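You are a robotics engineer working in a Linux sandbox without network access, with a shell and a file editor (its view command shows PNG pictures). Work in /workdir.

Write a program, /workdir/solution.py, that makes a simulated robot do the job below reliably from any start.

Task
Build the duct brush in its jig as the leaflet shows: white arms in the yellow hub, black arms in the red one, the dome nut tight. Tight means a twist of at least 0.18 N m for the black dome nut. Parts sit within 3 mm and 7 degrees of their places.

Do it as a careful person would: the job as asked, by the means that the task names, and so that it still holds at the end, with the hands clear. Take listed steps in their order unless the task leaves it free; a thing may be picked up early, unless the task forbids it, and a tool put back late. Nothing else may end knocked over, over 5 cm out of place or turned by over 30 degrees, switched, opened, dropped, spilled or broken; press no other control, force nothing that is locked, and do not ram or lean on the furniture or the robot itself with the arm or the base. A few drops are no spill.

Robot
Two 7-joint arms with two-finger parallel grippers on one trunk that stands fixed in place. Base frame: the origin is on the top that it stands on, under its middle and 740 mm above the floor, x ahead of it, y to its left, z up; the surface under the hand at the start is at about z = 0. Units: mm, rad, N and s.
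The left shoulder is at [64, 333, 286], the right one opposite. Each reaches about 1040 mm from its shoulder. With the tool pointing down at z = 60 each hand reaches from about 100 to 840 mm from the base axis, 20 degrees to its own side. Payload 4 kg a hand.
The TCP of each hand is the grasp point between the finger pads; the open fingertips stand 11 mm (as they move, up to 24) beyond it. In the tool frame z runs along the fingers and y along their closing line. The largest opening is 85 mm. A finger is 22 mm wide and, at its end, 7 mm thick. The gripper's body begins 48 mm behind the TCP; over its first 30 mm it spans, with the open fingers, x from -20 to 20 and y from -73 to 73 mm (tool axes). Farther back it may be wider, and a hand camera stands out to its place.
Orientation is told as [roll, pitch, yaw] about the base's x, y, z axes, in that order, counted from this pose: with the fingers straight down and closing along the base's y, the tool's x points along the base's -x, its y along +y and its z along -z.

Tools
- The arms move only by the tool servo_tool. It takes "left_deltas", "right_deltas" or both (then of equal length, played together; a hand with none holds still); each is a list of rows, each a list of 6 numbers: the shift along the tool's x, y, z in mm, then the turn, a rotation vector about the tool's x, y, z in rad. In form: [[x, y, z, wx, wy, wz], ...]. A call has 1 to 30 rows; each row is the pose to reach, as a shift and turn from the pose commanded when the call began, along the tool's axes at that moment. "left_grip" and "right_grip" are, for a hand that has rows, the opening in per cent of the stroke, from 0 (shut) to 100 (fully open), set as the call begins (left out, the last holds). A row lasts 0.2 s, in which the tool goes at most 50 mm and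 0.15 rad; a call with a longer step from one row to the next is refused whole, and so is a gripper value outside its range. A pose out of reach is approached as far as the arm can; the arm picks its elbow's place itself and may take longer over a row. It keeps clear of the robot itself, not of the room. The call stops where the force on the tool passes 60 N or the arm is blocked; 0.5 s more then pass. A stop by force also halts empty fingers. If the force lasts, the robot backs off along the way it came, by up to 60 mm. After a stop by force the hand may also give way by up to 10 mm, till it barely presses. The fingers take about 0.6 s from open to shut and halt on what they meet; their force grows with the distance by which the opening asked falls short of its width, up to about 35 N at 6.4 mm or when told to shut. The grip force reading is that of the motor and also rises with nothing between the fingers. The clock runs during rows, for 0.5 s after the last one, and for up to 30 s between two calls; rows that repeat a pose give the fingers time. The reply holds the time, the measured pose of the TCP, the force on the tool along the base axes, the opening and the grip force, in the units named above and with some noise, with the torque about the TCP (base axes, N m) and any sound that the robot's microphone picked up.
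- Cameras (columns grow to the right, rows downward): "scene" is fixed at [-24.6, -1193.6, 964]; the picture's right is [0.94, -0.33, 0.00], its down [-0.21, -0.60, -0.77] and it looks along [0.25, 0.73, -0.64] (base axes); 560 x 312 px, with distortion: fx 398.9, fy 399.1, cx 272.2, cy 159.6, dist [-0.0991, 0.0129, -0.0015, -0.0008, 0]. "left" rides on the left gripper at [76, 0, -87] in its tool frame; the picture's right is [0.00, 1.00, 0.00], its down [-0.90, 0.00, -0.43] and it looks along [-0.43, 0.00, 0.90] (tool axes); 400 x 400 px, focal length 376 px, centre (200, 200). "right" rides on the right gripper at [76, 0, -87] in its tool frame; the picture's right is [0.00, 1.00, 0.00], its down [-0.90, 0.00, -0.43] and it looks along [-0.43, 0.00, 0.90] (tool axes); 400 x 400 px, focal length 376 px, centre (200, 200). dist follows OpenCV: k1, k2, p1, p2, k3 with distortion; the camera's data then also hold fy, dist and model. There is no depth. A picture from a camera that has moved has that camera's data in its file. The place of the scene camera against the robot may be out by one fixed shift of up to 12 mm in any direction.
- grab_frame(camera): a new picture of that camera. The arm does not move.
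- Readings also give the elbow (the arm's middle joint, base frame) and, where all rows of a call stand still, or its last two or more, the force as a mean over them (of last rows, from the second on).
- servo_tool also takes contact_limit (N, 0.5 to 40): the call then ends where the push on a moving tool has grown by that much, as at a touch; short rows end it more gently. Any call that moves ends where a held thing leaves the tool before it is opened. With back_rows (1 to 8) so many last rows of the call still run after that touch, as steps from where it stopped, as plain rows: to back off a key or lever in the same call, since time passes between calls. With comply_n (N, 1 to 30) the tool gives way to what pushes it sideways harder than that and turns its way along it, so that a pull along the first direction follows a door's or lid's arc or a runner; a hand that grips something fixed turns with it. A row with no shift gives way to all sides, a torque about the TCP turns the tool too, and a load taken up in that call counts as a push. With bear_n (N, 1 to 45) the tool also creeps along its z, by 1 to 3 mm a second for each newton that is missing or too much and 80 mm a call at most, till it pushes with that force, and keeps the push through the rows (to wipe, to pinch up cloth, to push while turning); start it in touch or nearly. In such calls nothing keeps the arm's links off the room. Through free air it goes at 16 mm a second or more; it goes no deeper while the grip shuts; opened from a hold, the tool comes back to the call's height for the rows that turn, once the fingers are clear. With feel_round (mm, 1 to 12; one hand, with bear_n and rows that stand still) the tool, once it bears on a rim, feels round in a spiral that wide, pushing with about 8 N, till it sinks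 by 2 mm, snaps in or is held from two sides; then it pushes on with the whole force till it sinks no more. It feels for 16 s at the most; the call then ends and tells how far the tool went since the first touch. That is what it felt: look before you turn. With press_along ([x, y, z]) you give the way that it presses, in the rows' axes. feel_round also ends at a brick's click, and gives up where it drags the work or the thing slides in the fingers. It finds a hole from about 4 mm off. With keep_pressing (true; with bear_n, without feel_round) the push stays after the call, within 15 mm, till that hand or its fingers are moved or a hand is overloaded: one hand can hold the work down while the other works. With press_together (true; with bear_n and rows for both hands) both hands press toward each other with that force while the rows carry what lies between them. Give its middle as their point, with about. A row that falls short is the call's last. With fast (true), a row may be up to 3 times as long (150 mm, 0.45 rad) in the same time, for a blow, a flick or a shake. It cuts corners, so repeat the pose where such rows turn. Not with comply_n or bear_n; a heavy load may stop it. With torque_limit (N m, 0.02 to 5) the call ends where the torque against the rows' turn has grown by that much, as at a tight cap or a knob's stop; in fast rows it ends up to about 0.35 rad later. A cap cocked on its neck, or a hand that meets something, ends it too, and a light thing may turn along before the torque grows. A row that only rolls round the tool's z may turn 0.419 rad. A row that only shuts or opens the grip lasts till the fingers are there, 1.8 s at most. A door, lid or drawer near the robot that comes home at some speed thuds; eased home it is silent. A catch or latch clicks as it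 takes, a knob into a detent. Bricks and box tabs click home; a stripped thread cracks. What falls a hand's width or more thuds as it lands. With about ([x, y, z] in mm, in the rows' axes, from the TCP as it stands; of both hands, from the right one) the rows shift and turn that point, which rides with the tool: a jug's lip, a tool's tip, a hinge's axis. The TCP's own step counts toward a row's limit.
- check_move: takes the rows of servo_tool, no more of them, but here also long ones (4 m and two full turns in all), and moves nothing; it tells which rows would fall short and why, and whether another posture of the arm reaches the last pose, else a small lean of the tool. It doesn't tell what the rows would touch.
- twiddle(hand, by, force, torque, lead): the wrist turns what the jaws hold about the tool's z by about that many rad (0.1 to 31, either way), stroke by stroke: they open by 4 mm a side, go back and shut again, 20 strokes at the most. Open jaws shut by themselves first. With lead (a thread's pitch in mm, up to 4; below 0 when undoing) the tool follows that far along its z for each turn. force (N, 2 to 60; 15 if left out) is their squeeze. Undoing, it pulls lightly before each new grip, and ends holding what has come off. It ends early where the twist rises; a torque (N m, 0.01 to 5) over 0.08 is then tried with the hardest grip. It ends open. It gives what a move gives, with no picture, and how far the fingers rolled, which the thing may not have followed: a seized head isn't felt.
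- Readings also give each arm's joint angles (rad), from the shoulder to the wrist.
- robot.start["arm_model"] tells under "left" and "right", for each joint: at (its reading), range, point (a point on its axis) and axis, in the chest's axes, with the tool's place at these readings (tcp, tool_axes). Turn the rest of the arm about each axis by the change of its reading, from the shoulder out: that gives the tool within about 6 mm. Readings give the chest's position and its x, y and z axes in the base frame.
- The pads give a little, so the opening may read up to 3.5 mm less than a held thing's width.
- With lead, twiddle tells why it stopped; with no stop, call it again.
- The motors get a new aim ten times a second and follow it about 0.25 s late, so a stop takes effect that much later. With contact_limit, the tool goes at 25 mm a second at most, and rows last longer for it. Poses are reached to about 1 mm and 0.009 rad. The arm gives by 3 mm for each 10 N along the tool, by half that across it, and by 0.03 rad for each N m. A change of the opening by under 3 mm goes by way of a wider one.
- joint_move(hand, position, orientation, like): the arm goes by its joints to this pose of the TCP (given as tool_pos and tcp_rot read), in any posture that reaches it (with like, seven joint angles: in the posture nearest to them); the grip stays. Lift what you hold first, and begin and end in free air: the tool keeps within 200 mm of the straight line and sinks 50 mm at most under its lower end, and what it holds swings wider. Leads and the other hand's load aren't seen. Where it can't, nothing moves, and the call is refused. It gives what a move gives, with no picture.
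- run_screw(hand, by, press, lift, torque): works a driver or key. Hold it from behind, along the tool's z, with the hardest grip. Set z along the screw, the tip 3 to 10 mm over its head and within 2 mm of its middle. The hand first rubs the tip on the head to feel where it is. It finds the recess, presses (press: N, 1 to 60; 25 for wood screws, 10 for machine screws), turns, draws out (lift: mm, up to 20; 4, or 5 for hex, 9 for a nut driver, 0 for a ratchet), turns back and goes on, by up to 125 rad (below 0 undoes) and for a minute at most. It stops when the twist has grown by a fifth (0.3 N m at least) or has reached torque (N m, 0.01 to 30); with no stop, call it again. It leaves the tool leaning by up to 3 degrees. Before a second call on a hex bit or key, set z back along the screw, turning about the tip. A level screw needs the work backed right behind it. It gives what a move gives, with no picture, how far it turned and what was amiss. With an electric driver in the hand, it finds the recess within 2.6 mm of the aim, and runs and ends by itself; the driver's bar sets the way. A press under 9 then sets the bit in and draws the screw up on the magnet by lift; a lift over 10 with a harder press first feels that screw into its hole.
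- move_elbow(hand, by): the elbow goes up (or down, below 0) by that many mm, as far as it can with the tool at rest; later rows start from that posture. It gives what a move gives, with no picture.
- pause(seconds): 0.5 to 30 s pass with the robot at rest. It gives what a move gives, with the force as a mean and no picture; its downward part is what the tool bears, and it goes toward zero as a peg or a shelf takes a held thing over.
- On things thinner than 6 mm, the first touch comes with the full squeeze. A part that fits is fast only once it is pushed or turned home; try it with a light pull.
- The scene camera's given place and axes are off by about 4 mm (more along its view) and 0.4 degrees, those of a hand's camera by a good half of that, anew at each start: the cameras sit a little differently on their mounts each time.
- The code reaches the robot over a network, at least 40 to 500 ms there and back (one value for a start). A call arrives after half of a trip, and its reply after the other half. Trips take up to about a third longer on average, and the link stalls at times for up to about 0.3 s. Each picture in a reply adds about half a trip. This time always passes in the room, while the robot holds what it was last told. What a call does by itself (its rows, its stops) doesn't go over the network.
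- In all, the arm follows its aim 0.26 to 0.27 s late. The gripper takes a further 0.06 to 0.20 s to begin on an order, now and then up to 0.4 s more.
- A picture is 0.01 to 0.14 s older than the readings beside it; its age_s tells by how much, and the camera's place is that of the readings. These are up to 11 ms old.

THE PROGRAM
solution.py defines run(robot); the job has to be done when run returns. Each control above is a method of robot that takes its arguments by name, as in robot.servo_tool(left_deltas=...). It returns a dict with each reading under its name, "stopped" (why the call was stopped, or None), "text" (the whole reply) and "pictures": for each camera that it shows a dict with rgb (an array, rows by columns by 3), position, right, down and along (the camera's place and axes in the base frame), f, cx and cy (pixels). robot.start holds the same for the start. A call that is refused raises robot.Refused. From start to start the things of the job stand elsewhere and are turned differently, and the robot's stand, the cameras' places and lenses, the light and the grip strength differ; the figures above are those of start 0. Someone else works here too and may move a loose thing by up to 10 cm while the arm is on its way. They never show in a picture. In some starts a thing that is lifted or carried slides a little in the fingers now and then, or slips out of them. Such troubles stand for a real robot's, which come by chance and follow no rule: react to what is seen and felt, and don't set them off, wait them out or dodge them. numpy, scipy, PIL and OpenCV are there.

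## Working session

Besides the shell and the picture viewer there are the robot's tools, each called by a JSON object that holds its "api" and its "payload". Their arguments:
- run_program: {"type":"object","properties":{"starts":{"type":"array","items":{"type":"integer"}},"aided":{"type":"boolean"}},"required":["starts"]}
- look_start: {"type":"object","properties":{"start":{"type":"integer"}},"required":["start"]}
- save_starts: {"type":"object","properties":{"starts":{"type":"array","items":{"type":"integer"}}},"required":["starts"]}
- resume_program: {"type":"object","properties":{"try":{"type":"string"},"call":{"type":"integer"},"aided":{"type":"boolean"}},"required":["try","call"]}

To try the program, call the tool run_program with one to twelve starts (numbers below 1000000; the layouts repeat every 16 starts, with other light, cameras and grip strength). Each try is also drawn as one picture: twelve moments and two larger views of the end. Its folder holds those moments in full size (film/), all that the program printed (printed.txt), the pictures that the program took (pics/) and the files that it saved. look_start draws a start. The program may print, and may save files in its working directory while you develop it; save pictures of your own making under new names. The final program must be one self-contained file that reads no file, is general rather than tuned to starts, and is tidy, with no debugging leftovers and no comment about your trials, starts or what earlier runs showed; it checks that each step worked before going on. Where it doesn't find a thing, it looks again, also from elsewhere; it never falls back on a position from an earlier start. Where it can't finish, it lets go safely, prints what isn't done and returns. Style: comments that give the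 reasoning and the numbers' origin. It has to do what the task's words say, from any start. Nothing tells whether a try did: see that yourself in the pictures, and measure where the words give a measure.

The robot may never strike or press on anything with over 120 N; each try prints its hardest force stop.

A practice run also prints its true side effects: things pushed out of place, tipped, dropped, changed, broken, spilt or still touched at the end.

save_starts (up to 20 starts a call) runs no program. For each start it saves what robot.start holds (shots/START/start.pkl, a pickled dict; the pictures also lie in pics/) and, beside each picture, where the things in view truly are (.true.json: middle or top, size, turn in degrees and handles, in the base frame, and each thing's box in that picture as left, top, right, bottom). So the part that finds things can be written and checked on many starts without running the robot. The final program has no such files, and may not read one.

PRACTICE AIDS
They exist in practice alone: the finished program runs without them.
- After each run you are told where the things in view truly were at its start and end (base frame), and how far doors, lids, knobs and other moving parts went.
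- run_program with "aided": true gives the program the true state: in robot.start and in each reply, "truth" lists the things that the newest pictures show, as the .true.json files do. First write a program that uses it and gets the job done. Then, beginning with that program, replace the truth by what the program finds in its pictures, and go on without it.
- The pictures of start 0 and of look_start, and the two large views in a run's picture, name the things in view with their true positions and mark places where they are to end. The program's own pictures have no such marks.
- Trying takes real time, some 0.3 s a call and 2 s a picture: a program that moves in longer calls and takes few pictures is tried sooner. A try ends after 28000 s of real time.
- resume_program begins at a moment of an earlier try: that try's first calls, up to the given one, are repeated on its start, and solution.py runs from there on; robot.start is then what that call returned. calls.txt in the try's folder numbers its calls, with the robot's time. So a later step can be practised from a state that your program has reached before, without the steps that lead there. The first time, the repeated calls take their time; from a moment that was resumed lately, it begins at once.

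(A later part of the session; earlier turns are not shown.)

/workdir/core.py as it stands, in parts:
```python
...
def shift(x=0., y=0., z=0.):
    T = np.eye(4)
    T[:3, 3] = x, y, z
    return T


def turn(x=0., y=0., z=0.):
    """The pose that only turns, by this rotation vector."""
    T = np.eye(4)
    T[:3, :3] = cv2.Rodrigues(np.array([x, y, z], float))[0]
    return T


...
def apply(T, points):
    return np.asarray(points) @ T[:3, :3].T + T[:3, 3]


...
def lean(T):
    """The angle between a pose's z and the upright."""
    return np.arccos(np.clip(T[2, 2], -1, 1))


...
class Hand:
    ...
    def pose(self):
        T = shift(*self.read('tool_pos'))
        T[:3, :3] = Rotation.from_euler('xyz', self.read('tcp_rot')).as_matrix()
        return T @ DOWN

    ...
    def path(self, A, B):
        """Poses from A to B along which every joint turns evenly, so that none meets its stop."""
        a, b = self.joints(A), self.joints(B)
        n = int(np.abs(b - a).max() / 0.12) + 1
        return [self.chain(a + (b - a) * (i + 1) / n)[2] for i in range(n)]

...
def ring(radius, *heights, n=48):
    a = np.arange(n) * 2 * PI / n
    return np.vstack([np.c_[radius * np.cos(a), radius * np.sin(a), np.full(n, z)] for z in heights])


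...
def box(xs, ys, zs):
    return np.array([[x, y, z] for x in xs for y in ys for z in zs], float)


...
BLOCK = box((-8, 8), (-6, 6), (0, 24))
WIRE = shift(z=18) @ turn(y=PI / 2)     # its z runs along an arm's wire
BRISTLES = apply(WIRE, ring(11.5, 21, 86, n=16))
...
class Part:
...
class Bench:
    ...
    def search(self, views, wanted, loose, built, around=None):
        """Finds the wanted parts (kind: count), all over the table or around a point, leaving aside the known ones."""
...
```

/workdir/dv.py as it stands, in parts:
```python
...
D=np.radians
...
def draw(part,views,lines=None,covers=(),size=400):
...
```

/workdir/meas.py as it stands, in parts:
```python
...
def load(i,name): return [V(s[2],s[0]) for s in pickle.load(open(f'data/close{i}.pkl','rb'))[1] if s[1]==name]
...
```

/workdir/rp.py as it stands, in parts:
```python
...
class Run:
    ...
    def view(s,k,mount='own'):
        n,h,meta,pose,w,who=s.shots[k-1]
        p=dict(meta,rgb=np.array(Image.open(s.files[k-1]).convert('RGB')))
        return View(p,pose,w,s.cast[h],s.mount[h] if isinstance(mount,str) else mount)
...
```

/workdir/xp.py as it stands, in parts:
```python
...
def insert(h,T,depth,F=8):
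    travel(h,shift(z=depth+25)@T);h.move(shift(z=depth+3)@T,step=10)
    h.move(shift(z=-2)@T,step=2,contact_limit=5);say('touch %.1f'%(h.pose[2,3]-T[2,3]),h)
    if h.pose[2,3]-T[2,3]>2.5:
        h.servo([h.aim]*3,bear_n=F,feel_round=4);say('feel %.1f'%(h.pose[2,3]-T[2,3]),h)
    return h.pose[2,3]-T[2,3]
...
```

```bash
cd /workdir && cat src/p7.py; cat rp.py dv.py lg.sh ed.py v/ms.py
```

```text
# ---------------------------------------------------------------- building

# For each part on the axis: what it rests on, and how far its foot lies above that one's foot.
RESTS = dict(arbor=('jig', 20), yellow=('arbor', 27), red=('yellow', 28), disc=('red', 28), nut=('arbor', 100))
HUB_OF = dict(white='yellow', black='red')
# How far above its place each part first meets the work: the socket's rim, the arbor's tip or the pocket's rim.
ENTRY = dict(arbor=22, yellow=88, red=60, disc=32, nut=15, white=12, black=12)
THREAD = 7.2        # the nut meets the thread this far above its place
HOVER = 150.        # a part's foot at this height clears the arbor's tip by 15 mm
TRIES = 8


class Builder(Handler):
    def __init__(self, robot):
        super().__init__(robot)
        self.listed = 0                 # so many loose parts should be known; with fewer, one has been lost sight of
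        self.work_in_doubt = False

    def find(self, kind):
        return next(part for part in self.built if part.kind == kind)

    def places(self, kind):
        """Where the next part of a kind may go, as (the part it rests on, its pose in that one's frame)."""
        if kind not in ARMS:
            below, rise = RESTS[kind]
            return [(self.find(below), shift(z=rise) @ turn(z=k * PI / 3)) for k in range(6)]
        hub = self.find(HUB_OF[kind])
        empty = [pocket for pocket in POCKETS[hub.kind]
                 if all(gap(hub.pose @ pocket, arm.pose)[0] > 15 for arm in self.built if arm.kind == kind)]
        # The pockets that point at loose parts are filled last, when most of those are gone.
        return [(hub, max(empty, key=lambda pocket: min(norm(apply(hub.pose @ pocket, [80, 0, 0])[:2] - part.middle[:2])
                                                        for part in self.loose)))]

    def best_place(self, hand, hold, places):
        """Of these places the one that the hand reaches with most to spare, holding a part like this; or None."""
        room, shape, options = self.room(self.built), gripper(12, 40), []
        for place in places:
            T = place[0].pose @ place[1] @ inv(hold)
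            poses = T, shift(z=110) @ T
            if all(room.admits(hand, pose, shape, EASY) for pose in poses):
                slack = min(hand.slack(pose) for pose in poses)
                options.append((min(slack, 0.7) - 0.03 * abs(hand.joints(T)[6]), slack, place))
        return max((option for option in options if option[1] > 0.15), key=lambda option: option[0], default=[None])[-1]

    def make_room(self, arm, place):
        """Sets aside the loose parts that would be hard to get at once an arm is in this place."""
        new = Part(arm.kind, place[0].pose @ place[1])
        for part in [part for part in self.loose if part is not arm]:
            distance = cKDTree(bulk(new)[:, :2]).query(bulk(part)[:, :2])[0].min()
            if distance < 22 or distance < 80 and not self.picks(part, self.room([part], new.solids()), True):
                self.locate(part, self.looker)
                self.set_aside(part)

    def clear_corners(self):
        """Sets aside what lies so close to the basket that the hand has to lean over the jig to get it."""
        for part in self.loose[:]:
            if part.middle[0] > self.top.middle[0] and norm(part.middle - self.top.middle) < 260 and not self.picks(
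                    part, self.room([part]), True):
                self.locate(part, self.looker)
                self.set_aside(part)

    def free_the_jig(self):
        """Slides the jig, by as little as will do, to where the brush's bristles clear the basket."""
        jig, grid, bare = self.built[0], self.bench.grid, Room(self.bench, [])
        tall = ndimage.distance_transform_edt(bare.height < 40) * grid.cell
        bumps = ndimage.distance_transform_edt(bare.height < 1) * grid.cell
        if grid.at(tall, jig.middle) > BRUSH_RADIUS + 4:
            return
        spots = grid.xy[(tall > BRUSH_RADIUS + 8) & (bumps > min(70, grid.at(bumps, jig.middle) - 2))]
        way = shift(*spots[norm(spots - jig.middle[:2]).argmin()] - jig.middle[:2])
        swept = grid.footprint(np.vstack([jig.solids()[0], apply(way, jig.solids()[0])]), 10)
        for part in [part for part in self.loose if grid.at(swept, bulk(part)).any()]:
            self.locate(part, self.looker)
            self.set_aside(part)
        self.work_in_doubt = True
        for hand, grasp, opening in self.picks(jig, self.room([jig]), True):
            # Its boss is a cone, which slips out of the fingers when lifted; so it is slid, with 5 to 10 N.
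            if hand.slack(way @ jig.pose @ grasp.pose) > 0.1 and self.reach_for(jig, hand, grasp, opening):
                goal = way @ hand.pose
                for _ in range(4):      # the arm gives way, and stays some millimetres behind
                    hand.move(shift(*goal[:2, 3] - hand.pose[:2, 3]) @ hand.aim, step=4, contact_limit=20)
                    if norm(goal[:2, 3] - hand.pose[:2, 3]) < 2:
                        break
                self.let_go(hand)
                jig.pose = shift(*jig.pose[:2, 3]) @ turn(z=heading(jig.pose))
                self.find_work(hand)
                self.work_in_doubt = False
                break
        if grid.at(tall, jig.middle) < BRUSH_RADIUS + 4:
            raise Trouble('the jig stands too near the basket')

    def fetch(self, part, places):
        """Gets a part into a hand that can build it in, by way of a better spot if it lies awkwardly."""
        for _ in range(3):
            self.locate(part, self.looker)
            hand = self.take(part, lambda hand, grasp: grasp.plain and self.best_place(hand, inv(grasp.pose), places))
            if hand:
                return hand
            self.set_aside(part)
        raise Trouble(f'no hand can take the {NAMES[part.kind]} to its place')

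    def line_up(self, hand, place):
        """Brings the held part over its place, measuring part and work in one picture. Returns the tool's final pose."""
        below, there = place
        raised = below.pose @ there
        raised = shift(z=(80 if hand.part.kind == 'arbor' else HOVER) - raised[2, 3]) @ raised @ inv(hand.hold)
        # The work shows above the held part when its axis lies 16 degrees above the picture's middle.
        eye, ray = apply(raised, CAMERA), (raised @ turn(y=np.radians(16)))[:3, :3] @ GAZE
        miss = self.top.middle - (eye + ray * (self.top.middle[2] - eye[2]) / ray[2])
        self.travel(hand, shift(*miss) @ raised)
        self.still_held(hand)
        view = self.snap(hand)
        self.check_hold(hand, view)
        if not self.follow([view], Part(hand.part.kind, view.tool @ hand.hold).solids()):
            self.work_in_doubt = True
            raise Trouble('the work is not where it was')
        T = below.pose @ there @ inv(hand.hold)
        over, entry = shift(z=hand.aim[2, 3] - T[2, 3]) @ T, shift(z=ENTRY[hand.part.kind] + 9) @ T
        hand.go(over, over, entry, step=20)
        return T

    @staticmethod
    def press(hand, rows, **options):
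        """Plays the rows while pressing straight down with 8 N."""
        hand.servo(rows, bear_n=8, press_along=(-hand.aim[2, :3]).tolist(), **options)

    def twist(self, hand):
        """Turns a hexagon to and fro, ever wider, under a light push, until it sinks into its mate."""
        level, angle = hand.pose[2, 3], 0.
        for end in np.radians([7, -7, 18, -18, 32, -32]):
            while abs(end - angle) > 1e-3:
                step = np.clip(end - angle, -0.13, 0.13)
                axis = shift(*(hand.pose @ hand.hold)[:3, 3])
                self.press(hand, [axis @ turn(z=step * s) @ inv(axis) @ hand.aim for s in (0.25, 0.5, 0.75, 1)])
                angle += step
                if hand.pose[2, 3] < level - 3:
                    return

    def seat(self, hand, T):
        """Lowers the held part until it rests at the pose T, feeling its way where it sticks."""
        kind = hand.part.kind
        for attempt in range(6):
            touched = hand.move(shift(z=T[2, 3] - 5 - hand.aim[2, 3]) @ hand.aim, step=4, contact_limit=6)
            self.still_held(hand)
            short = hand.pose[2, 3] - T[2, 3]
            if not touched:
                raise Trouble(f'the {NAMES[kind]} met nothing at its place')
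            # Once it is halfway in, only its seat can stop it.
            if short < min(ENTRY[kind] / 2, 3.5 if kind == 'nut' else 9):
                return
            # A hub past the arbor's tip can only stick on the hexagon's corners.
            if kind in HUBS and short < ENTRY[kind] - 10 or kind == 'arbor' and short > 15 and attempt % 2:
                self.twist(hand)
            else:
                self.press(hand, [hand.aim] * 3, feel_round=4 + attempt)
            hand.move(shift(z=1.5) @ hand.aim)
        raise Trouble(f'the {NAMES[kind]} sticks {short:.0f} mm above its place')

    def tighten(self, hand):
        """Runs the nut down, which takes about three calls, until the wrist feels the torque. Returns whether it did."""
        return any('torque asked for' in self.twiddle(hand, 1) for _ in range(7))

    def inspect(self, hand, part, place):
        """Checks in two pictures that a part just released sits in its place, and counts it as built."""
        kind, (below, there) = part.kind, place
        if kind in ARMS:        # the block's top shows its depth in the pocket to 0.7 mm; the bristles tell little
            targets, lines, play = BLOCK[1::2], outlines(part)[:1], [2, 2, 6, 0.01, 0.02, 0.03]
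        else:
            there = shift(*there[:3, 3]) @ turn(z=heading(inv(below.pose) @ part.pose))
            targets, lines, play = [[0, 0, 30]], outlines(part), [3, 3, 6, 0.05, 0.05, 0.1]
        for distance, slants in ((220, (0.15, UPRIGHT_SLANT)), (180, (0.3, 0.6))):
            part.pose = below.pose @ there
            views = self.look(hand, apply(part.pose, targets), hand.aim, distance, slants)
            if kind not in (*HUBS, 'disc'):
                self.follow(views, part.solids())
            goal = below.pose @ there
            seen = fit(Part(kind, goal), views, play, (8, 4, 2, 1.5), [] if kind in ('arbor', 'nut') else self.built[1].solids(), lines)
            off, part.pose = seen.pose[:3, 3] - goal[:3, 3], seen.pose
            if seen.support > FOUND and abs(off[2]) < 2.2 and norm(off[:2]) < 5 and lean(seen.pose) < 0.1:
                # The disc has play on the arbor; the other parts show where the whole work is.
                part.pose = shift(*off[:2] * (kind == 'disc')) @ goal
                self.loose.remove(part)
                self.built.append(part)
                if kind in HUBS:
                    self.follow(views)
                return
        raise Trouble(f'the {NAMES[kind]} does not sit in its place')

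    @property
    def to_do(self):
        return ORDER[max(0, len(self.built) - 1):]

    def add(self):
        """The leaflet's next step."""
        if not self.to_do:
            return
        kind = self.to_do[0]
        if len(self.loose) < self.listed or not any(part.kind == kind for part in self.loose):
            self.survey()
            self.listed = len(self.loose)
        # Those nearest to the work go first, before the brush grows over them.
        part = min((part for part in self.loose if part.kind == kind), default=None,
                   key=lambda part: norm(part.middle[:2] - self.top.middle[:2]))
        if part is None:
            raise Trouble(f'no {NAMES[kind]} is to be seen')
        places = self.places(kind)
        if kind in ARMS:
            self.make_room(part, places[0])
        hand = self.fetch(part, places)
        place = self.best_place(hand, hand.hold, places) or places[0]
        self.seat(hand, shift(z=THREAD * (kind == 'nut')) @ self.line_up(hand, place))
        tight = kind != 'nut' or self.tighten(hand)
        self.loose.append(self.let_go(hand, spare=9))
        if not tight:
            raise Trouble('the nut does not get tight')
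        self.inspect(hand, part, place)
        self.listed -= 1
        self.straighten(hand)

    def recover(self):
        """Gets both hands empty and the work found again."""
        for hand in self.hands:
            if self.holds(hand):
                self.put_down(hand)
            elif hand.part:
                # It will have come to rest somewhere below the hand.
                part, hand.part = hand.part, None
                part.pose = shift(*hand.pose[:2, 3])
                self.loose.append(part)
        if self.work_in_doubt:
            self.work_in_doubt = False
            self.find_work(min(self.hands, key=lambda hand: hand.parked))

    def persist(self, step):
        """Tries a step up to TRIES times."""
        for attempt in range(TRIES):
            try:
                if attempt:
                    self.recover()
                return step()
            except Trouble as trouble:
                print(f'A step did not work: {trouble}.')
        raise Trouble(f'{TRIES} tries did not get past this')

    def prepare(self):
        self.persist(self.get_ready)
        self.persist(self.first_survey)
        self.listed = len(self.loose)
        self.persist(self.free_the_jig)
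        self.persist(self.clear_corners)

    def build(self):
        self.prepare()
        while self.to_do:
            self.persist(self.add)

    def withdraw(self):
        """Leaves both hands empty and clear of the table."""
        for hand in self.hands:
            if self.holds(hand):
                try:
                    self.put_down(hand)
                except Trouble:     # with no way to a free spot, it is set on whatever lies below
                    hand.move(shift(z=-hand.aim[2, 3]) @ hand.aim, step=5, contact_limit=4)
                    self.loose.append(self.let_go(hand, back=70))
            hand.part = None
        for hand in self.hands:
            try:
                self.park(hand)
            except Trouble as trouble:
                print(f'The {hand.name} hand stays where it is: {trouble}.')


def run(robot):
    builder = Builder(robot)
    try:
        builder.build()
        print('The brush is built and its nut is tight.')
    except Trouble as trouble:
        print(f'Not done, as {trouble}: ' + ', '.join(NAMES[kind] for kind in builder.to_do))
    builder.withdraw()
"""replay helpers"""
from dv import *
from PIL import Image
import glob,os
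class Run:
    def __init__(s,name):
        s.name=name;s.st=pickle.load(open(f'/workdir/runs/{name}/state.pkl','rb'));s.shots=s.st['shots']
        s.files=sorted([f for f in glob.glob(f'/workdir/runs/{name}/pics/*.png') if not os.path.basename(f).startswith('000_')],key=lambda f:int(os.path.basename(f).split('_')[0]))[-len(s.shots):]
        S=s.st['states'];hs=S[max(S)][0] if S else None
        if hs:s.cast={'left':hs[0]['cast'],'right':hs[1]['cast']};s.mount={'left':hs[0]['mount'],'right':hs[1]['mount']}
    def view(s,k,mount='own'):
        n,h,meta,pose,w,who=s.shots[k-1]
        p=dict(meta,rgb=np.array(Image.open(s.files[k-1]).convert('RGB')))
        return View(p,pose,w,s.cast[h],s.mount[h] if isinstance(mount,str) else mount)
    def which(s,who,hand=None):return [k+1 for k,x in enumerate(s.shots) if who in x[5] and hand in(None,x[1])]
import sys,pickle,time; sys.path.insert(0,'/workdir')
from core import *
from mont import montage
np.set_printoptions(precision=2,suppress=True,linewidth=200)
D=np.radians
def toolpose(rd,h):
    T=shift(*rd[h+'_tool_pos']);T[:3,:3]=Rotation.from_euler('xyz',rd[h+'_tcp_rot']).as_matrix();return T@DOWN
def survey(i):
    L,S,T=pickle.load(open(f'/workdir/data/survey{i}.pkl','rb'))
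    cast={h:colour_cast([s[1] for s in S if s[0]==h]) for h in('left','right')}
    return [View(c,toolpose(rd,h),rd[h+'_gripper_width'],cast[h],shift()) for h,c,rd in S],T,cast
def mountT(m): return shift(*m[:3])@turn(*m[3:]/100)
def close(i,name):
    cast=survey(i)[2];M=pickle.load(open('/workdir/data/mounts.pkl','rb'))[i]
    return [View(c,toolpose(rd,h),rd[h+'_gripper_width'],cast[h],mountT(M[h])) for h,n,c,rd in pickle.load(open(f'/workdir/data/close{i}.pkl','rb'))[1] if n==name]
def kindof(n): return [k for k in('jig','arbor','yellow','red','white','nut','disc','black') if k in n.replace('cover','')][0]
def show(im): return np.uint8(np.clip(im,0,1)*255).swapaxes(0,1)[::-1,::-1].copy()
def draw(part,views,lines=None,covers=(),size=400):
    out=[]
    for v in views:
        im=np.uint8(np.clip(v.rgb[...,::-1]*130,0,255));pts=[trace(v,part.pose,o,covers)[1] for o in (lines or outlines(part))];u=np.vstack(pts)
        c=(u.max(0)+u.min(0))/2 if len(u) else np.array([200,200]);r=max(50,np.ptp(u,axis=0).max()/2+15) if len(u) else 200;k=size/2/r
        im=cv2.warpAffine(im,np.array([[k,0,size/2-k*c[0]],[0,k,size/2-k*c[1]]]),(size,size),flags=cv2.INTER_CUBIC)
        for a in u:cv2.circle(im,tuple(np.round((a-c)*k+size/2).astype(int).tolist()),1,(255,0,255),-1)
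        out.append(im)
    return out
def desc(p): return f"{p.kind} {p.middle} yaw {np.degrees(heading(p.pose)):.1f} lean {np.degrees(lean(p.pose)):.1f} sup {getattr(p,'support',0):.2f}"
#!/bin/sh
# lg.sh run from to : compact log
awk -v a=${2:-0} -v b=${3:-99999} '{n=substr($1,2)+0} n>=a && n<=b' runs/$1/log.txt | grep -v -E 'servo.*(travel<|look<|park<|calibrate<|overlook<)|  shot ' | sed -E 's/STOP stopped in row ([0-9]+) \([a-z]+ hand\): the force on the tool changed.*(asked|halted)[^<]* ([a-z_]+<)/TOUCH \3/; s/J3 [-0-9.]+ el [-0-9]+//; s/<(add|build|prepare|fetch|take)//g; s/ +/ /g' | cut -c1-${W:-210}
def sub(n,a,b):
    f=f'/workdir/src/p{n}.py';s=open(f).read();assert s.count(a)==1,(f,s.count(a),a);open(f,'w').write(s.replace(a,b))
def cut(n,a,z,b):
    """replace from the start of a up to the start of z"""
    f=f'/workdir/src/p{n}.py';s=open(f).read();assert s.count(a)==1,(f,s.count(a),a);i=s.index(a);j=s.index(z,i+1) if z else len(s);open(f,'w').write(s[:i]+b+s[j:])
import re,sys,glob,numpy as np
np.set_printoptions(precision=1,suppress=True)
E=[]
for f in sorted(glob.glob(f'runs/{sys.argv[1]}*/log.txt')):
    seen=set()
    for l in open(f):
        m=re.search(r'\[(\d+) .*measure (\w+) \[(.*?)\] yaw (\S+) lean (\S+) sup (\S+) moved \[(.*?)\].*TRUE yaw (\S+) tilt (\d+) d \[(.*?)\]',l)
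        if not m:continue
        d=np.array(m[10].split(),float);E.append((m[2],*d,float(m[6])))
        key=(m[2],tuple((np.array(m[3].split(),float)[:2]/20).round()))
        if (abs(d).max()>3.2 or abs(float(m[5])-int(m[9]))>5 or float(m[6])<.5) and key not in seen and abs(d).max()<25:
            seen.add(key);print(f[5:-8],m[1],m[2],np.array(m[3].split(),float),'lean',m[5],m[9],'sup',m[6],d)
for k in sorted({e[0] for e in E}):
    a=np.array([e[1:] for e in E if e[0]==k]);a=a[abs(a[:,:3]).max(1)<25];print(k,len(a),'mean',a.mean(0),'sd',a.std(0))
```

```bash
cd /workdir && python v/ms.py 017; ls v; ls runs | tail -15; grep -n "measure" runs/017_start0/log.txt | tail -12 | cut -c1-220
```

```text
017_start0 520 black [ 223.6 -358.3   16.5] lean 9.4 0 sup 0.73 [ 3.6  0.7 -7.5]
017_start0 749 black [ 200.3 -371.8   17.2] lean 8.5 0 sup 0.61 [ 4.3  1.2 -6.8]
017_start13 110 black [ 473.2 -378.9   15.8] lean 9.6 0 sup 0.68 [-1.8 -5.9 -8.2]
017_start13 416 black [ 192.5 -287.8    8.9] lean 8.2 0 sup 0.57 [-2.5 -1.8 -6.1]
017_start13 432 black [399.9 102.5  21.9] lean 0.0 0 sup 0.66 [-0.1 -3.5 -2.1]
017_start13 460 black [ 255.7 -381.6   20. ] lean 6.7 0 sup 0.59 [-0.3  3.4 -4. ]
017_start13 648 black [ 190.9 -497.1   10.3] lean 5.0 0 sup 0.54 [-1.1  1.9 -4.7]
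017_start13 669 black [ 199.3 -526.3   11.1] lean 88.9 90 sup 0.54 [-1.7 -0.3 -4.9]
017_start14 276 white [335.7 -98.9  22.8] lean 0.0 0 sup 0.73 [-3.3  0.1 -1.2]
017_start2 541 black [ 476.  -285.5   27.3] lean 6.3 0 sup 0.53 [ 0.  -0.5  3.3]
017_start2 616 black [663.5 274.7   6.1] lean 12.0 0 sup 0.63 [-4.5  3.7 -8.9]
017_start2 631 black [644.5 295.   11.6] lean 4.4 0 sup 0.59 [-1.5  3.  -3.4]
017_start7 471 black [ 475.  -234.3   27.2] lean 4.8 0 sup 0.47 [-1.   0.7  3.2]
017_start7 487 black [ 457.7 -258.4   27.7] lean 5.8 0 sup 0.45 [-1.3  0.6  3.7]
017_start8 251 black [ 240.5 -100.1   11.3] lean 5.4 0 sup 0.60 [ 1.5 -3.1 -3.7]
017_start8 494 black [ 204.4 -401.8   11.1] lean 5.1 0 sup 0.52 [ 0.4  1.2 -3.9]
017_start9 103 black [ 455.7 -115.3   15.5] lean 0.0 8 sup 0.54 [-3.3  1.7 -5.5]
017_start9 537 black [ 194.3 -226.    27.2] lean 5.7 0 sup 0.57 [1.3 2.  3.2]
arbor 12 mean [ 0.2 -0.1 -0.8  0.9] sd [0.8 0.6 0.3 0.1]
black 126 mean [ 0.5  0.3 -2.   0.6] sd [1.9 1.4 2.9 0.1]
disc 1 mean [-1.3 -0.8 -0.8  0.8] sd [0. 0. 0. 0.]
jig 2 mean [ 1.1 -0.3 -0.4  0.9] sd [0.1 0.  0.2 0. ]
nut 1 mean [ 0.2  0.1 -0.5  0.7] sd [0. 0. 0. 0.]
red 18 mean [-0.4 -0.1 -0.1  0.9] sd [0.8 0.7 0.2 0. ]
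white 93 mean [-0.1 -0.3 -0.2  0.8] sd [1.2 1.  0.6 0.1]
yellow 16 mean [-0.1 -0.  -0.   0.9] sd [0.9 0.7 0.3 0. ]
a.png
b.png
c1.png
c2.png
cal.py
cm.py
cm2.py
h.py
hands0.png
hands1.png
ih.py
ih2.py
insp.py
lay.py
leaf.png
leaf.py
mos.py
ms.py
o.png
o1.txt
o2.txt
o_015_start2.png
o_015_start3.png
pinv.py
plan.py
prep.py
s.png
scenes0.png
scenes1.png
src_bak1
t.py
t2.py
016_start4
016_start6
016_start8
017_start0
017_start1
017_start12
017_start13
017_start14
017_start2
017_start3
017_start5
017_start6
017_start7
017_start8
017_start9
822:[749 1469]   measure black [ 200.3 -371.8   17.2] yaw -151.4 lean 8.5 sup 0.61 moved [ 2.3  0.5 -6.6]  | TRUE yaw -151.0 tilt 0 d [ 4.3  1.2 -6.8]
842:[768 1498]   measure black [ 218.2 -360.9   17. ] yaw -150.9 lean 8.3 sup 0.74 moved [ 2.3  1.  -6.7]  | TRUE yaw -151.0 tilt 0 d [ 4.2  1.1 -7. ]
865:[792 1548]   measure black [ 218.8 -360.9   16.2] yaw -150.0 lean 9.9 sup 0.64 moved [ 1.7  1.1 -7.6]  | TRUE yaw -150.0 tilt 0 d [ 3.8  1.1 -7.8]
889:[816 1598]   measure black [ 216.9 -362.8   16.9] yaw -150.2 lean 8.0 sup 0.79 moved [ 1.1  1.5 -6.9]  | TRUE yaw -150.0 tilt 0 d [ 3.9  1.2 -7.1]
913:[841 1648]   measure black [ 223.1 -360.    15.4] yaw -150.0 lean 10.2 sup 0.79 moved [ 1.6  0.8 -8.4]  | TRUE yaw -150.0 tilt 0 d [ 4.1  1.  -8.6]
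937:[866 1699]   measure black [ 217.8 -362.9   16.4] yaw -149.9 lean 8.4 sup 0.72 moved [ 1.8  1.1 -7.4]  | TRUE yaw -150.0 tilt 0 d [ 3.8  1.1 -7.6]
963:[892 1753]   measure black [ 221.5 -360.5   16.2] yaw -150.0 lean 9.1 sup 0.76 moved [ 2.6 -0.3 -7.5]  | TRUE yaw -150.0 tilt 0 d [ 3.5  0.5 -7.8]
987:[917 1806]   measure black [ 218.2 -361.    17.1] yaw -149.8 lean 8.3 sup 0.71 moved [ 2.   0.5 -6.7]  | TRUE yaw -150.0 tilt 0 d [ 3.2  1.  -6.9]
1010:[941 1856]   measure black [ 220.8 -361.2   17.1] yaw -149.6 lean 8.7 sup 0.71 moved [ 2.1 -0.2 -6.7]  | TRUE yaw -150.0 tilt 0 d [ 3.8  0.8 -6.9]
1036:[967 1910]   measure black [ 220.1 -361.9   17.2] yaw -150.2 lean 8.1 sup 0.76 moved [ 1.1  0.7 -6.5]  | TRUE yaw -150.0 tilt 0 d [ 4.1  1.1 -6.8]
1060:[992 1961]   measure black [ 218.7 -361.5   16.5] yaw -150.3 lean 9.0 sup 0.77 moved [ 1.3  0.8 -7.2]  | TRUE yaw -150.0 tilt 0 d [ 3.7  0.5 -7.5]
1084:[1017 2012]   measure black [ 219.8 -362.    16.4] yaw -149.8 lean 8.7 sup 0.69 moved [ 1.8  0.3 -7.4]  | TRUE yaw -150.0 tilt 0 d [ 3.8  1.  -7.6]
```

```bash
cd /workdir && cat > v/mkarms.py <<'E'
import sys;sys.path.insert(0,'/workdir')
from rp import *
import re
out=[]
for f in sorted(glob.glob('runs/01[67]*/log.txt')):
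    name=f.split('/')[1]
    try:R=Run(name)
    except Exception as e: print(name,e);continue
    last=[];seen={}
    for l in open(f):
        m=re.search(r'shot (\d+) .* look<locate',l)
        if m:last=(last+[int(m[1])])[-2:]
        m=re.search(r'\[(\d+) .*measure (white|black|nut) \[(.*?)\] yaw (\S+) lean (\S+) sup (\S+) moved \[(.*?)\].*TRUE yaw (\S+) tilt (\d+) d \[(.*?)\]',l)
        if not m:continue
        mid,mv,d=[np.array(m[k].split(),float) for k in(3,7,10)]
        if abs(d).max()>24:continue
        key=(m[2],tuple((mid[:2]/20).round()));seen[key]=seen.get(key,0)+1
        if seen[key]>2:continue
        out.append(dict(run=name,n=int(m[1]),kind=m[2],shots=list(last),guess=mid-mv,yaw=float(m[4]),true=mid-d,tyaw=float(m[8]),tilt=int(m[9]),old=d))
pickle.dump(out,open('data/arms.pkl','wb'));print(len(out),{k:sum(o['kind']==k for o in out) for k in('white','black','nut')})
for o in out:
    if o['tilt']>2 or o['kind']=='nut':print(o['run'],o['n'],o['kind'],o['true'],o['tilt'],o['old'])
E
python v/mkarms.py
cat > v/t.py <<'E'
import sys;sys.path.insert(0,'/workdir')
from rp import *
A=pickle.load(open('data/arms.pkl','rb'))
ims=[]
for run,n in (('017_start0',520),('017_start13',110),('017_start2',616),('017_start7',487)):
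    o=[o for o in A if o['run']==run and o['n']==n][0];R=Run(run);V=[R.view(k) for k in o['shots']]
    p=Part('black',turn(z=D(o['tyaw'])));p.pose=shift(*o['true']-p.middle)@p.pose
    ims+=draw(p,V)
    for v in V[:1]:
        ims.append(cv2.cvtColor(np.uint8(np.clip(v.maps['black fuzz'],0,1)*255),cv2.COLOR_GRAY2BGR))
cv2.imwrite('v/a.png',np.vstack([np.hstack(ims[i:i+3]) for i in range(0,12,3)]))
E
python v/t.py
```

```text
265 {'white': 132, 'black': 132, 'nut': 1}
016_start1 167 white [266. 166.  16.] 90 [ 0.7  0.9 -0. ]
016_start1 412 white [544. 394.  17.] 11 [-0.4  0.3  0.1]
016_start4 277 white [187.  93.  17.] 11 [0.8 0.4 0.2]
016_start4 340 white [566. 127.  16.] 90 [-1.8 -0.6 -0.4]
016_start8 241 white [428. 179.  25.] 90 [-0.  -1.3 -0.2]
017_start0 178 white [242.  16.  16.] 90 [ 0.7  0.2 -0.4]
017_start0 296 white [467. 114.  18.] 3 [-0.1  0.5  0.1]
017_start1 229 white [266. 166.  16.] 90 [ 0.5  0.9 -0. ]
017_start1 447 white [544. 394.  17.] 11 [-0.2 -0.   0.1]
017_start12 252 white [171. 182.  16.] 90 [ 2.5 -0.7  0.1]
017_start13 331 white [502. 289.  17.] 10 [0.3 0.  0.4]
017_start13 356 white [582. 141.  16.] 90 [-2.1 -1.1 -0.2]
017_start13 528 black [433.  34.  28.] 90 [-1.2  1.3 -2.1]
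017_start13 577 black [ 299. -457.   25.] 90 [-0.8  0.  -0.6]
017_start13 669 black [ 201. -526.   16.] 90 [-1.7 -0.3 -4.9]
017_start14 205 white [221. 364.  18.] 4 [-2.7  1.2  0.9]
017_start14 493 black [ 239. -171.   20.] 6 [-2.4  0.  -1.8]
017_start3 83 white [492.  48.  20.] 6 [ 1.4 -1.3  2.7]
017_start3 414 black [ 204. -378.   17.] 3 [-1.1  1.7 -1.7]
017_start5 95 white [528. 350.  16.] 90 [-1.5 -1.1 -1. ]
017_start6 455 black [411. -86.  16.] 90 [-3.1  0.3 -1.3]
017_start7 209 white [527. 246.  17.] 3 [ 2.6 -1.  -2.1]
017_start7 286 white [491. 433.  17.] 11 [ 0.3 -1.6  0.6]
017_start7 434 black [ 202. -183.   16.] 90 [ 1.2  0.8 -1.3]
017_start7 620 nut [420. 219.  26.] 166 [ 0.2  0.1 -0.5]
017_start8 583 black [ 453. -617.   16.] 90 [ 1.4  2.  -0.3]
017_start9 103 black [ 459. -117.   21.] 8 [-3.3  1.7 -5.5]
017_start9 183 white [263. 169.  16.] 90 [-0.6  0.1 -0.2]
017_start9 355 white [540. 484.  16.] 90 [-0.  -0.3  0.1]
```

View /workdir/v/a.png

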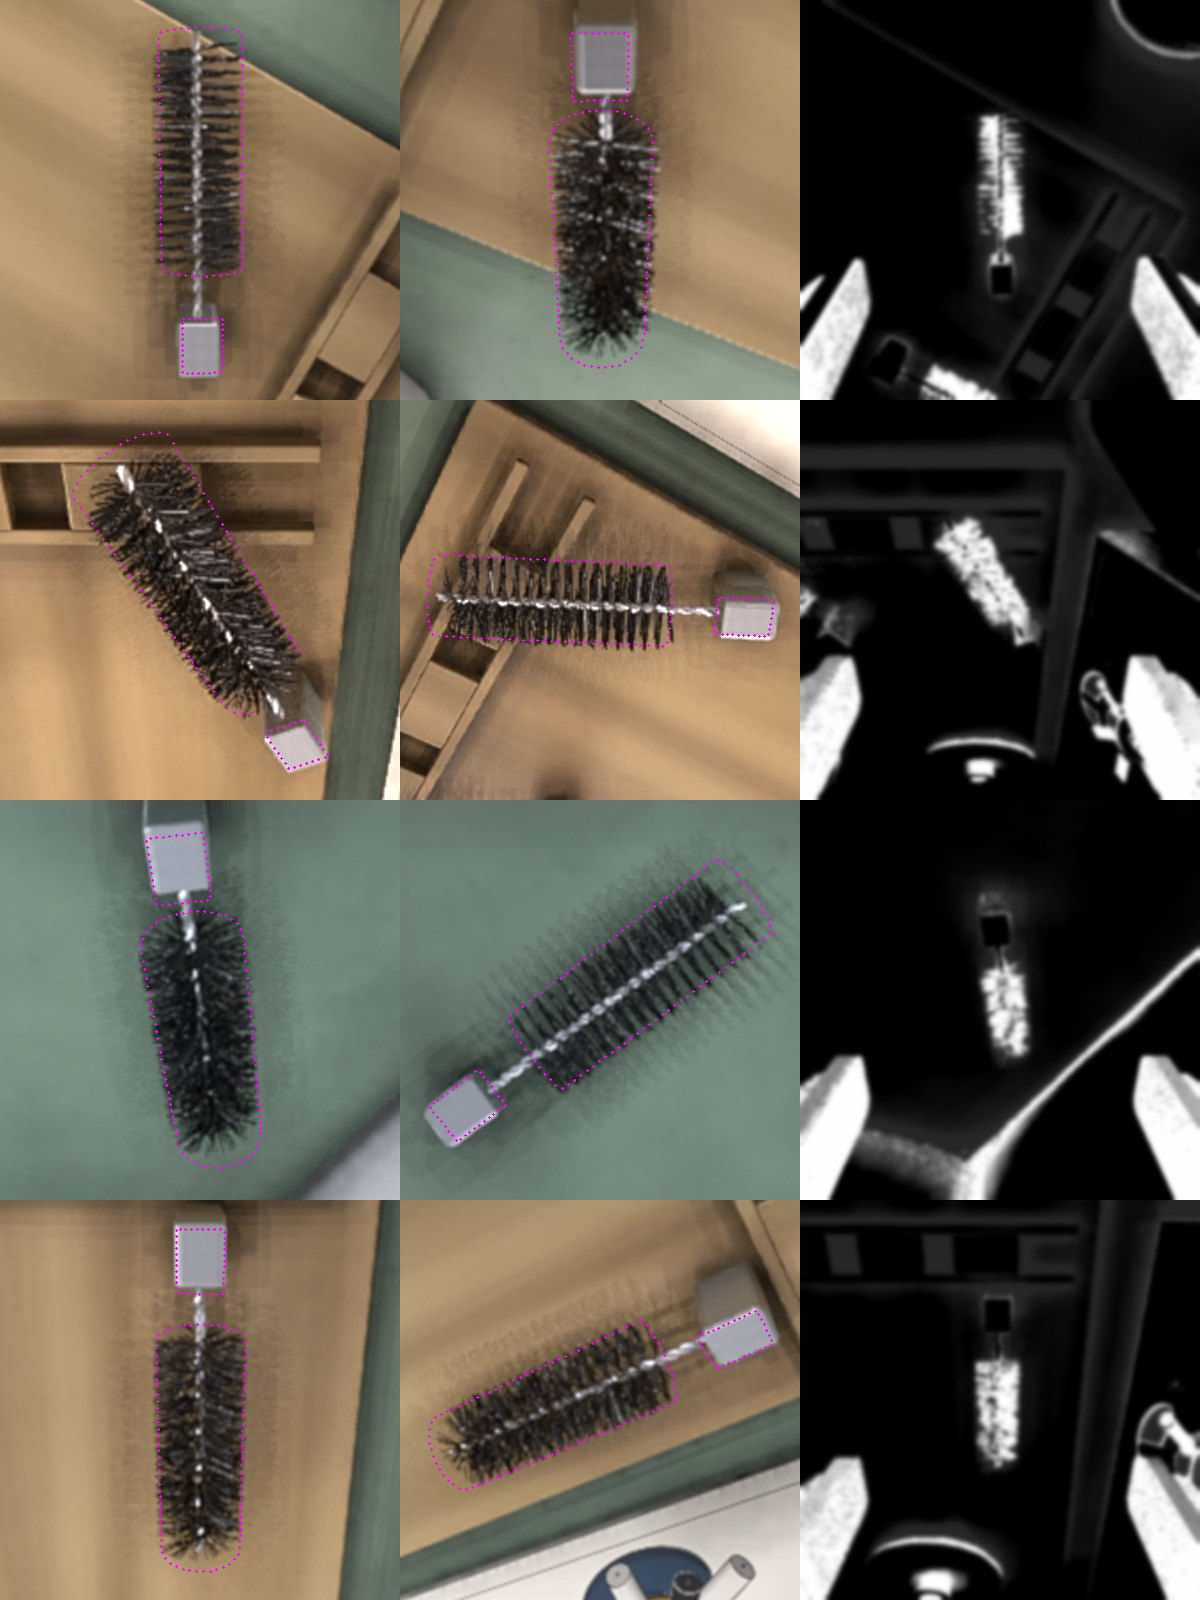

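```bash
cd /workdir && cat > v/arms.py <<'E'
import sys;sys.path.insert(0,'/workdir')
from rp import *
import core
def load(kind):
    A=[o for o in pickle.load(open('data/arms.pkl','rb')) if o['kind']==kind];R=None
    for o in A:
        if R is None or R.name!=o['run']:R=Run(o['run'])
        o['V']=[R.view(k) for k in o['shots']]
        for v in o['V']:v.maps={k:v.maps[k] for k in('white','black','white fuzz','black fuzz','light','dark')}
        p=Part(kind,turn(z=D(round(o['yaw']/5)*5)));p.pose=shift(*o['guess']-p.middle)@p.pose;o['g']=p
    return A
def score(A,f,name,verbose=False):
    E=[];t=time.time()
    for o in A:
        r=f(o['g'],o['V']);e=[*(r.middle-o['true']),np.degrees(lean(r.pose))-o['tilt'],r.support,(r.middle-o['true'])@r.pose[:3,0]];E.append(e)
        if verbose and (max(map(abs,e[:3]))>3 or abs(e[3])>4):print('  ',o['run'],o['n'],o['tilt'],np.array(e))
    E=np.array(E);print(name,'mean',E.mean(0),'sd',E.std(0),'bad',int(((abs(E[:,:3]).max(1)>3)|(abs(E[:,3])>4)).sum()),'minsup %.2f'%E[:,4].min(),'%.2fs'%((time.time()-t)/len(A)),flush=True)
    return E
E
cat > v/t.py <<'E'
from arms import *
A=load('black')
score(A,measure,'old')
def mk(root,tip,r,wire=None):
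    B=apply(WIRE,ring(r,root,tip,n=16))
    def ao(kind,up):
        face = (box((-7.7, 7.7), (-5.6, 5.6), [23.3]) if abs(up[1]) < 0.7 else box((-7.8, 7.8), [5.4 * np.sign(up[1])], (0.4, 23.6)))
        return [(face, 'white', True, [BRISTLES]), (B, kind + ' fuzz', False, [BLOCK])]+([(apply(WIRE,ring(wire,10,84,n=8)),'light',False,[BLOCK])] if wire else [])
    core.arm_outlines=ao
for a in ((21,82,11.5),(22,80,11),(22,82,11,1.1)):
    mk(*a);score(A,measure,a)
E
cd v && cd .. && PYTHONPATH=v OMP_NUM_THREADS=1 python v/t.py
```

```text
Traceback (most recent call last):
  File "/workdir/v/t.py", line 1, in <module>
    from arms import *
  File "/workdir/v/arms.py", line 2, in <module>
    from rp import *
  File "/workdir/rp.py", line 2, in <module>
    from dv import *
  File "/workdir/dv.py", line 2, in <module>
    from core import *
  File "/workdir/core.py", line 8, in <module>
    import cv2
ModuleNotFoundError: No module named 'cv2'
```

```bash
cd /workdir && OMP_NUM_THREADS=1 python v/t.py
```

```text
old mean [-0.06  0.12 -1.11  0.81  0.64 -1.17] sd [1.42 1.47 2.   2.74 0.07 0.97] bad 23 minsup 0.44 0.14s
(21, 82, 11.5) mean [-0.02  0.13 -0.96  0.7   0.67 -1.18] sd [1.33 1.34 1.46 1.98 0.08 0.89] bad 20 minsup 0.45 0.15s
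(22, 80, 11) mean [ 0.01  0.1  -0.7   0.19  0.73 -1.12] sd [1.18 1.2  0.81 1.08 0.07 0.84] bad 6 minsup 0.54 0.13s
(22, 82, 11, 1.1) mean [-0.08  0.11 -0.58  0.21  0.69 -1.12] sd [1.18 1.21 0.89 1.2  0.06 0.86] bad 6 minsup 0.47 0.18s
```

```bash
cd /workdir && cat > v/t.py <<'E'
from arms import *
def mk(root,tip,r,wire=None):
    B=apply(WIRE,ring(r,root,tip,n=16))
    def ao(kind,up):
        face = (box((-7.7, 7.7), (-5.6, 5.6), [23.3]) if abs(up[1]) < 0.7 else box((-7.8, 7.8), [5.4 * np.sign(up[1])], (0.4, 23.6)))
        return [(face, 'white', True, [BRISTLES]), (B, kind + ' fuzz', False, [BLOCK])]+([(apply(WIRE,ring(wire,10,84,n=8)),'light',False,[BLOCK])] if wire else [])
    core.arm_outlines=ao
kind=sys.argv[1]
A=load(kind)
for a in (((22,79,10.5),(23,80,10),(23,81,10.5),(22,80,10.5,1.1),(22,80,10.5,0.8)) if kind=='black' else ((21,86,11.5),(22,83,11),(22,81,11),(22,80,10.5))):
    mk(*a);score(A,measure,a,True)
E
(OMP_NUM_THREADS=1 python v/t.py white > v/o2.txt &) ; OMP_NUM_THREADS=1 python v/t.py black; sleep 5; cat v/o2.txt
```

```text
   016_start4 574 0 [ 1.52  0.34 -3.39  4.84  0.69 -0.77]
(22, 79, 10.5) mean [ 0.02  0.13 -0.49  0.02  0.76 -1.09] sd [1.13 1.19 0.45 0.53 0.06 0.83] bad 1 minsup 0.58 0.11s
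(23, 80, 10) mean [ 0.07  0.14 -0.41 -0.04  0.76 -1.05] sd [1.11 1.19 0.42 0.34 0.05 0.81] bad 0 minsup 0.64 0.10s
   016_start4 574 0 [ 1.53  0.34 -3.57  5.01  0.69 -0.74]
   017_start0 497 0 [-1.16  1.86 -3.56  4.58  0.54  2.45]
(23, 81, 10.5) mean [ 0.03  0.15 -0.5   0.05  0.78 -1.04] sd [1.12 1.18 0.55 0.67 0.07 0.87] bad 2 minsup 0.54 0.09s
   016_start4 574 0 [ 1.44  0.77 -4.48  6.34  0.7  -0.88]
(22, 80, 10.5, 1.1) mean [-0.05  0.08 -0.43  0.03  0.71 -1.06] sd [1.1  1.18 0.51 0.64 0.05 0.84] bad 1 minsup 0.53 0.18s
   016_start4 574 0 [ 1.27  0.81 -4.27  6.11  0.7  -0.88]
(22, 80, 10.5, 0.8) mean [-0.11  0.09 -0.39  0.03  0.71 -1.05] sd [1.12 1.18 0.54 0.62 0.05 0.84] bad 1 minsup 0.56 0.17s
   017_start14 276 0 [-3.32  0.04 -1.18  0.    0.73 -3.32]
   017_start3 83 6 [ 1.36 -1.31  2.68  4.    0.84 -0.89]
(21, 86, 11.5) mean [-0.08 -0.26 -0.19 -0.02  0.81 -0.99] sd [1.23 0.94 0.54 0.61 0.05 0.86] bad 2 minsup 0.61 0.11s
   016_start6 321 0 [-3.06 -0.12 -0.62  0.    0.76 -2.89]
   017_start3 83 6 [ 2.29 -2.29 -1.47 -6.    0.57 -2.27]
   017_start6 296 0 [-3.21 -0.53 -0.54  0.    0.77 -2.9 ]
(22, 83, 11) mean [-0.06 -0.11  0.09 -0.12  0.74 -0.77] sd [1.28 1.07 0.85 0.81 0.05 0.87] bad 3 minsup 0.55 0.09s
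   017_start3 83 6 [ 2.45 -2.51 -5.19 -6.    0.7  -2.41]
(22, 81, 11) mean [ 0.04 -0.27  0.15 -0.14  0.71 -0.74] sd [1.33 1.01 0.99 0.88 0.06 1.01] bad 1 minsup 0.52 0.09s
   016_start1 239 0 [ 3.08 -1.53  3.83  0.    0.56  3.33]
   016_start1 252 0 [0.59 1.25 3.84 0.   0.55 1.38]
   016_start1 309 0 [ 2.97 -2.11  3.71  0.    0.51  3.37]
   016_start1 412 11 [ 0.68 -0.81  2.73 -4.56  0.71  0.52]
   016_start2 263 0 [ 0.64 -2.54  3.58  0.    0.54 -2.51]
   016_start2 333 0 [-0.62 -0.48  3.54  0.    0.58  0.25]
   016_start4 254 0 [-0.92  1.69  3.34  0.    0.55  1.77]
   017_start0 221 0 [-1.89  0.11  1.87  4.3   0.71 -0.65]
   017_start0 268 0 [-2.24 -0.26  3.5   0.    0.6   1.82]
   017_start0 327 0 [0.71 1.21 3.63 0.   0.56 1.4 ]
   017_start1 305 0 [ 3.34 -1.51  4.18  0.    0.52  3.58]
   017_start1 342 0 [ 2.94 -1.91  3.69  0.    0.54  3.29]
   017_start1 447 11 [ 1.03 -1.    2.91 -4.74  0.7   0.88]
   017_start13 195 0 [ 0.71 -2.72  3.85  0.    0.54  2.01]
   017_start13 297 0 [-0.2  -1.15  3.9   0.    0.55  0.99]
   017_start13 310 0 [-0.21 -1.31  3.74  0.    0.56  1.32]
   017_start14 276 0 [-3.05 -2.01 -0.83  0.    0.73 -2.98]
   017_start14 303 0 [-1.94  0.74  3.02  0.    0.55  0.72]
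   017_start2 240 0 [ 1.27 -1.88  3.35  0.    0.56 -2.26]
   017_start2 330 0 [-0.42 -0.62  3.41  0.    0.54  0.01]
   017_start3 83 6 [ 2.39 -2.9  -5.88 -6.    0.71 -2.32]
   017_start7 286 11 [-0.45 -0.37  3.04 -4.5   0.68 -0.78]
   017_start9 220 0 [ 0.01  0.92  2.15  4.75  0.7  -0.62]
   017_start9 267 0 [ 3.43 -0.56  2.97  0.    0.46 -2.13]
   017_start9 355 90 [ 2.32 -0.97  3.47 -0.28  0.63  2.95]
(22, 80, 10.5) mean [ 0.09 -0.47  0.69 -0.12  0.66 -0.49] sd [1.43 1.19 1.65 1.25 0.07 1.28] bad 25 minsup 0.46 0.10s
```

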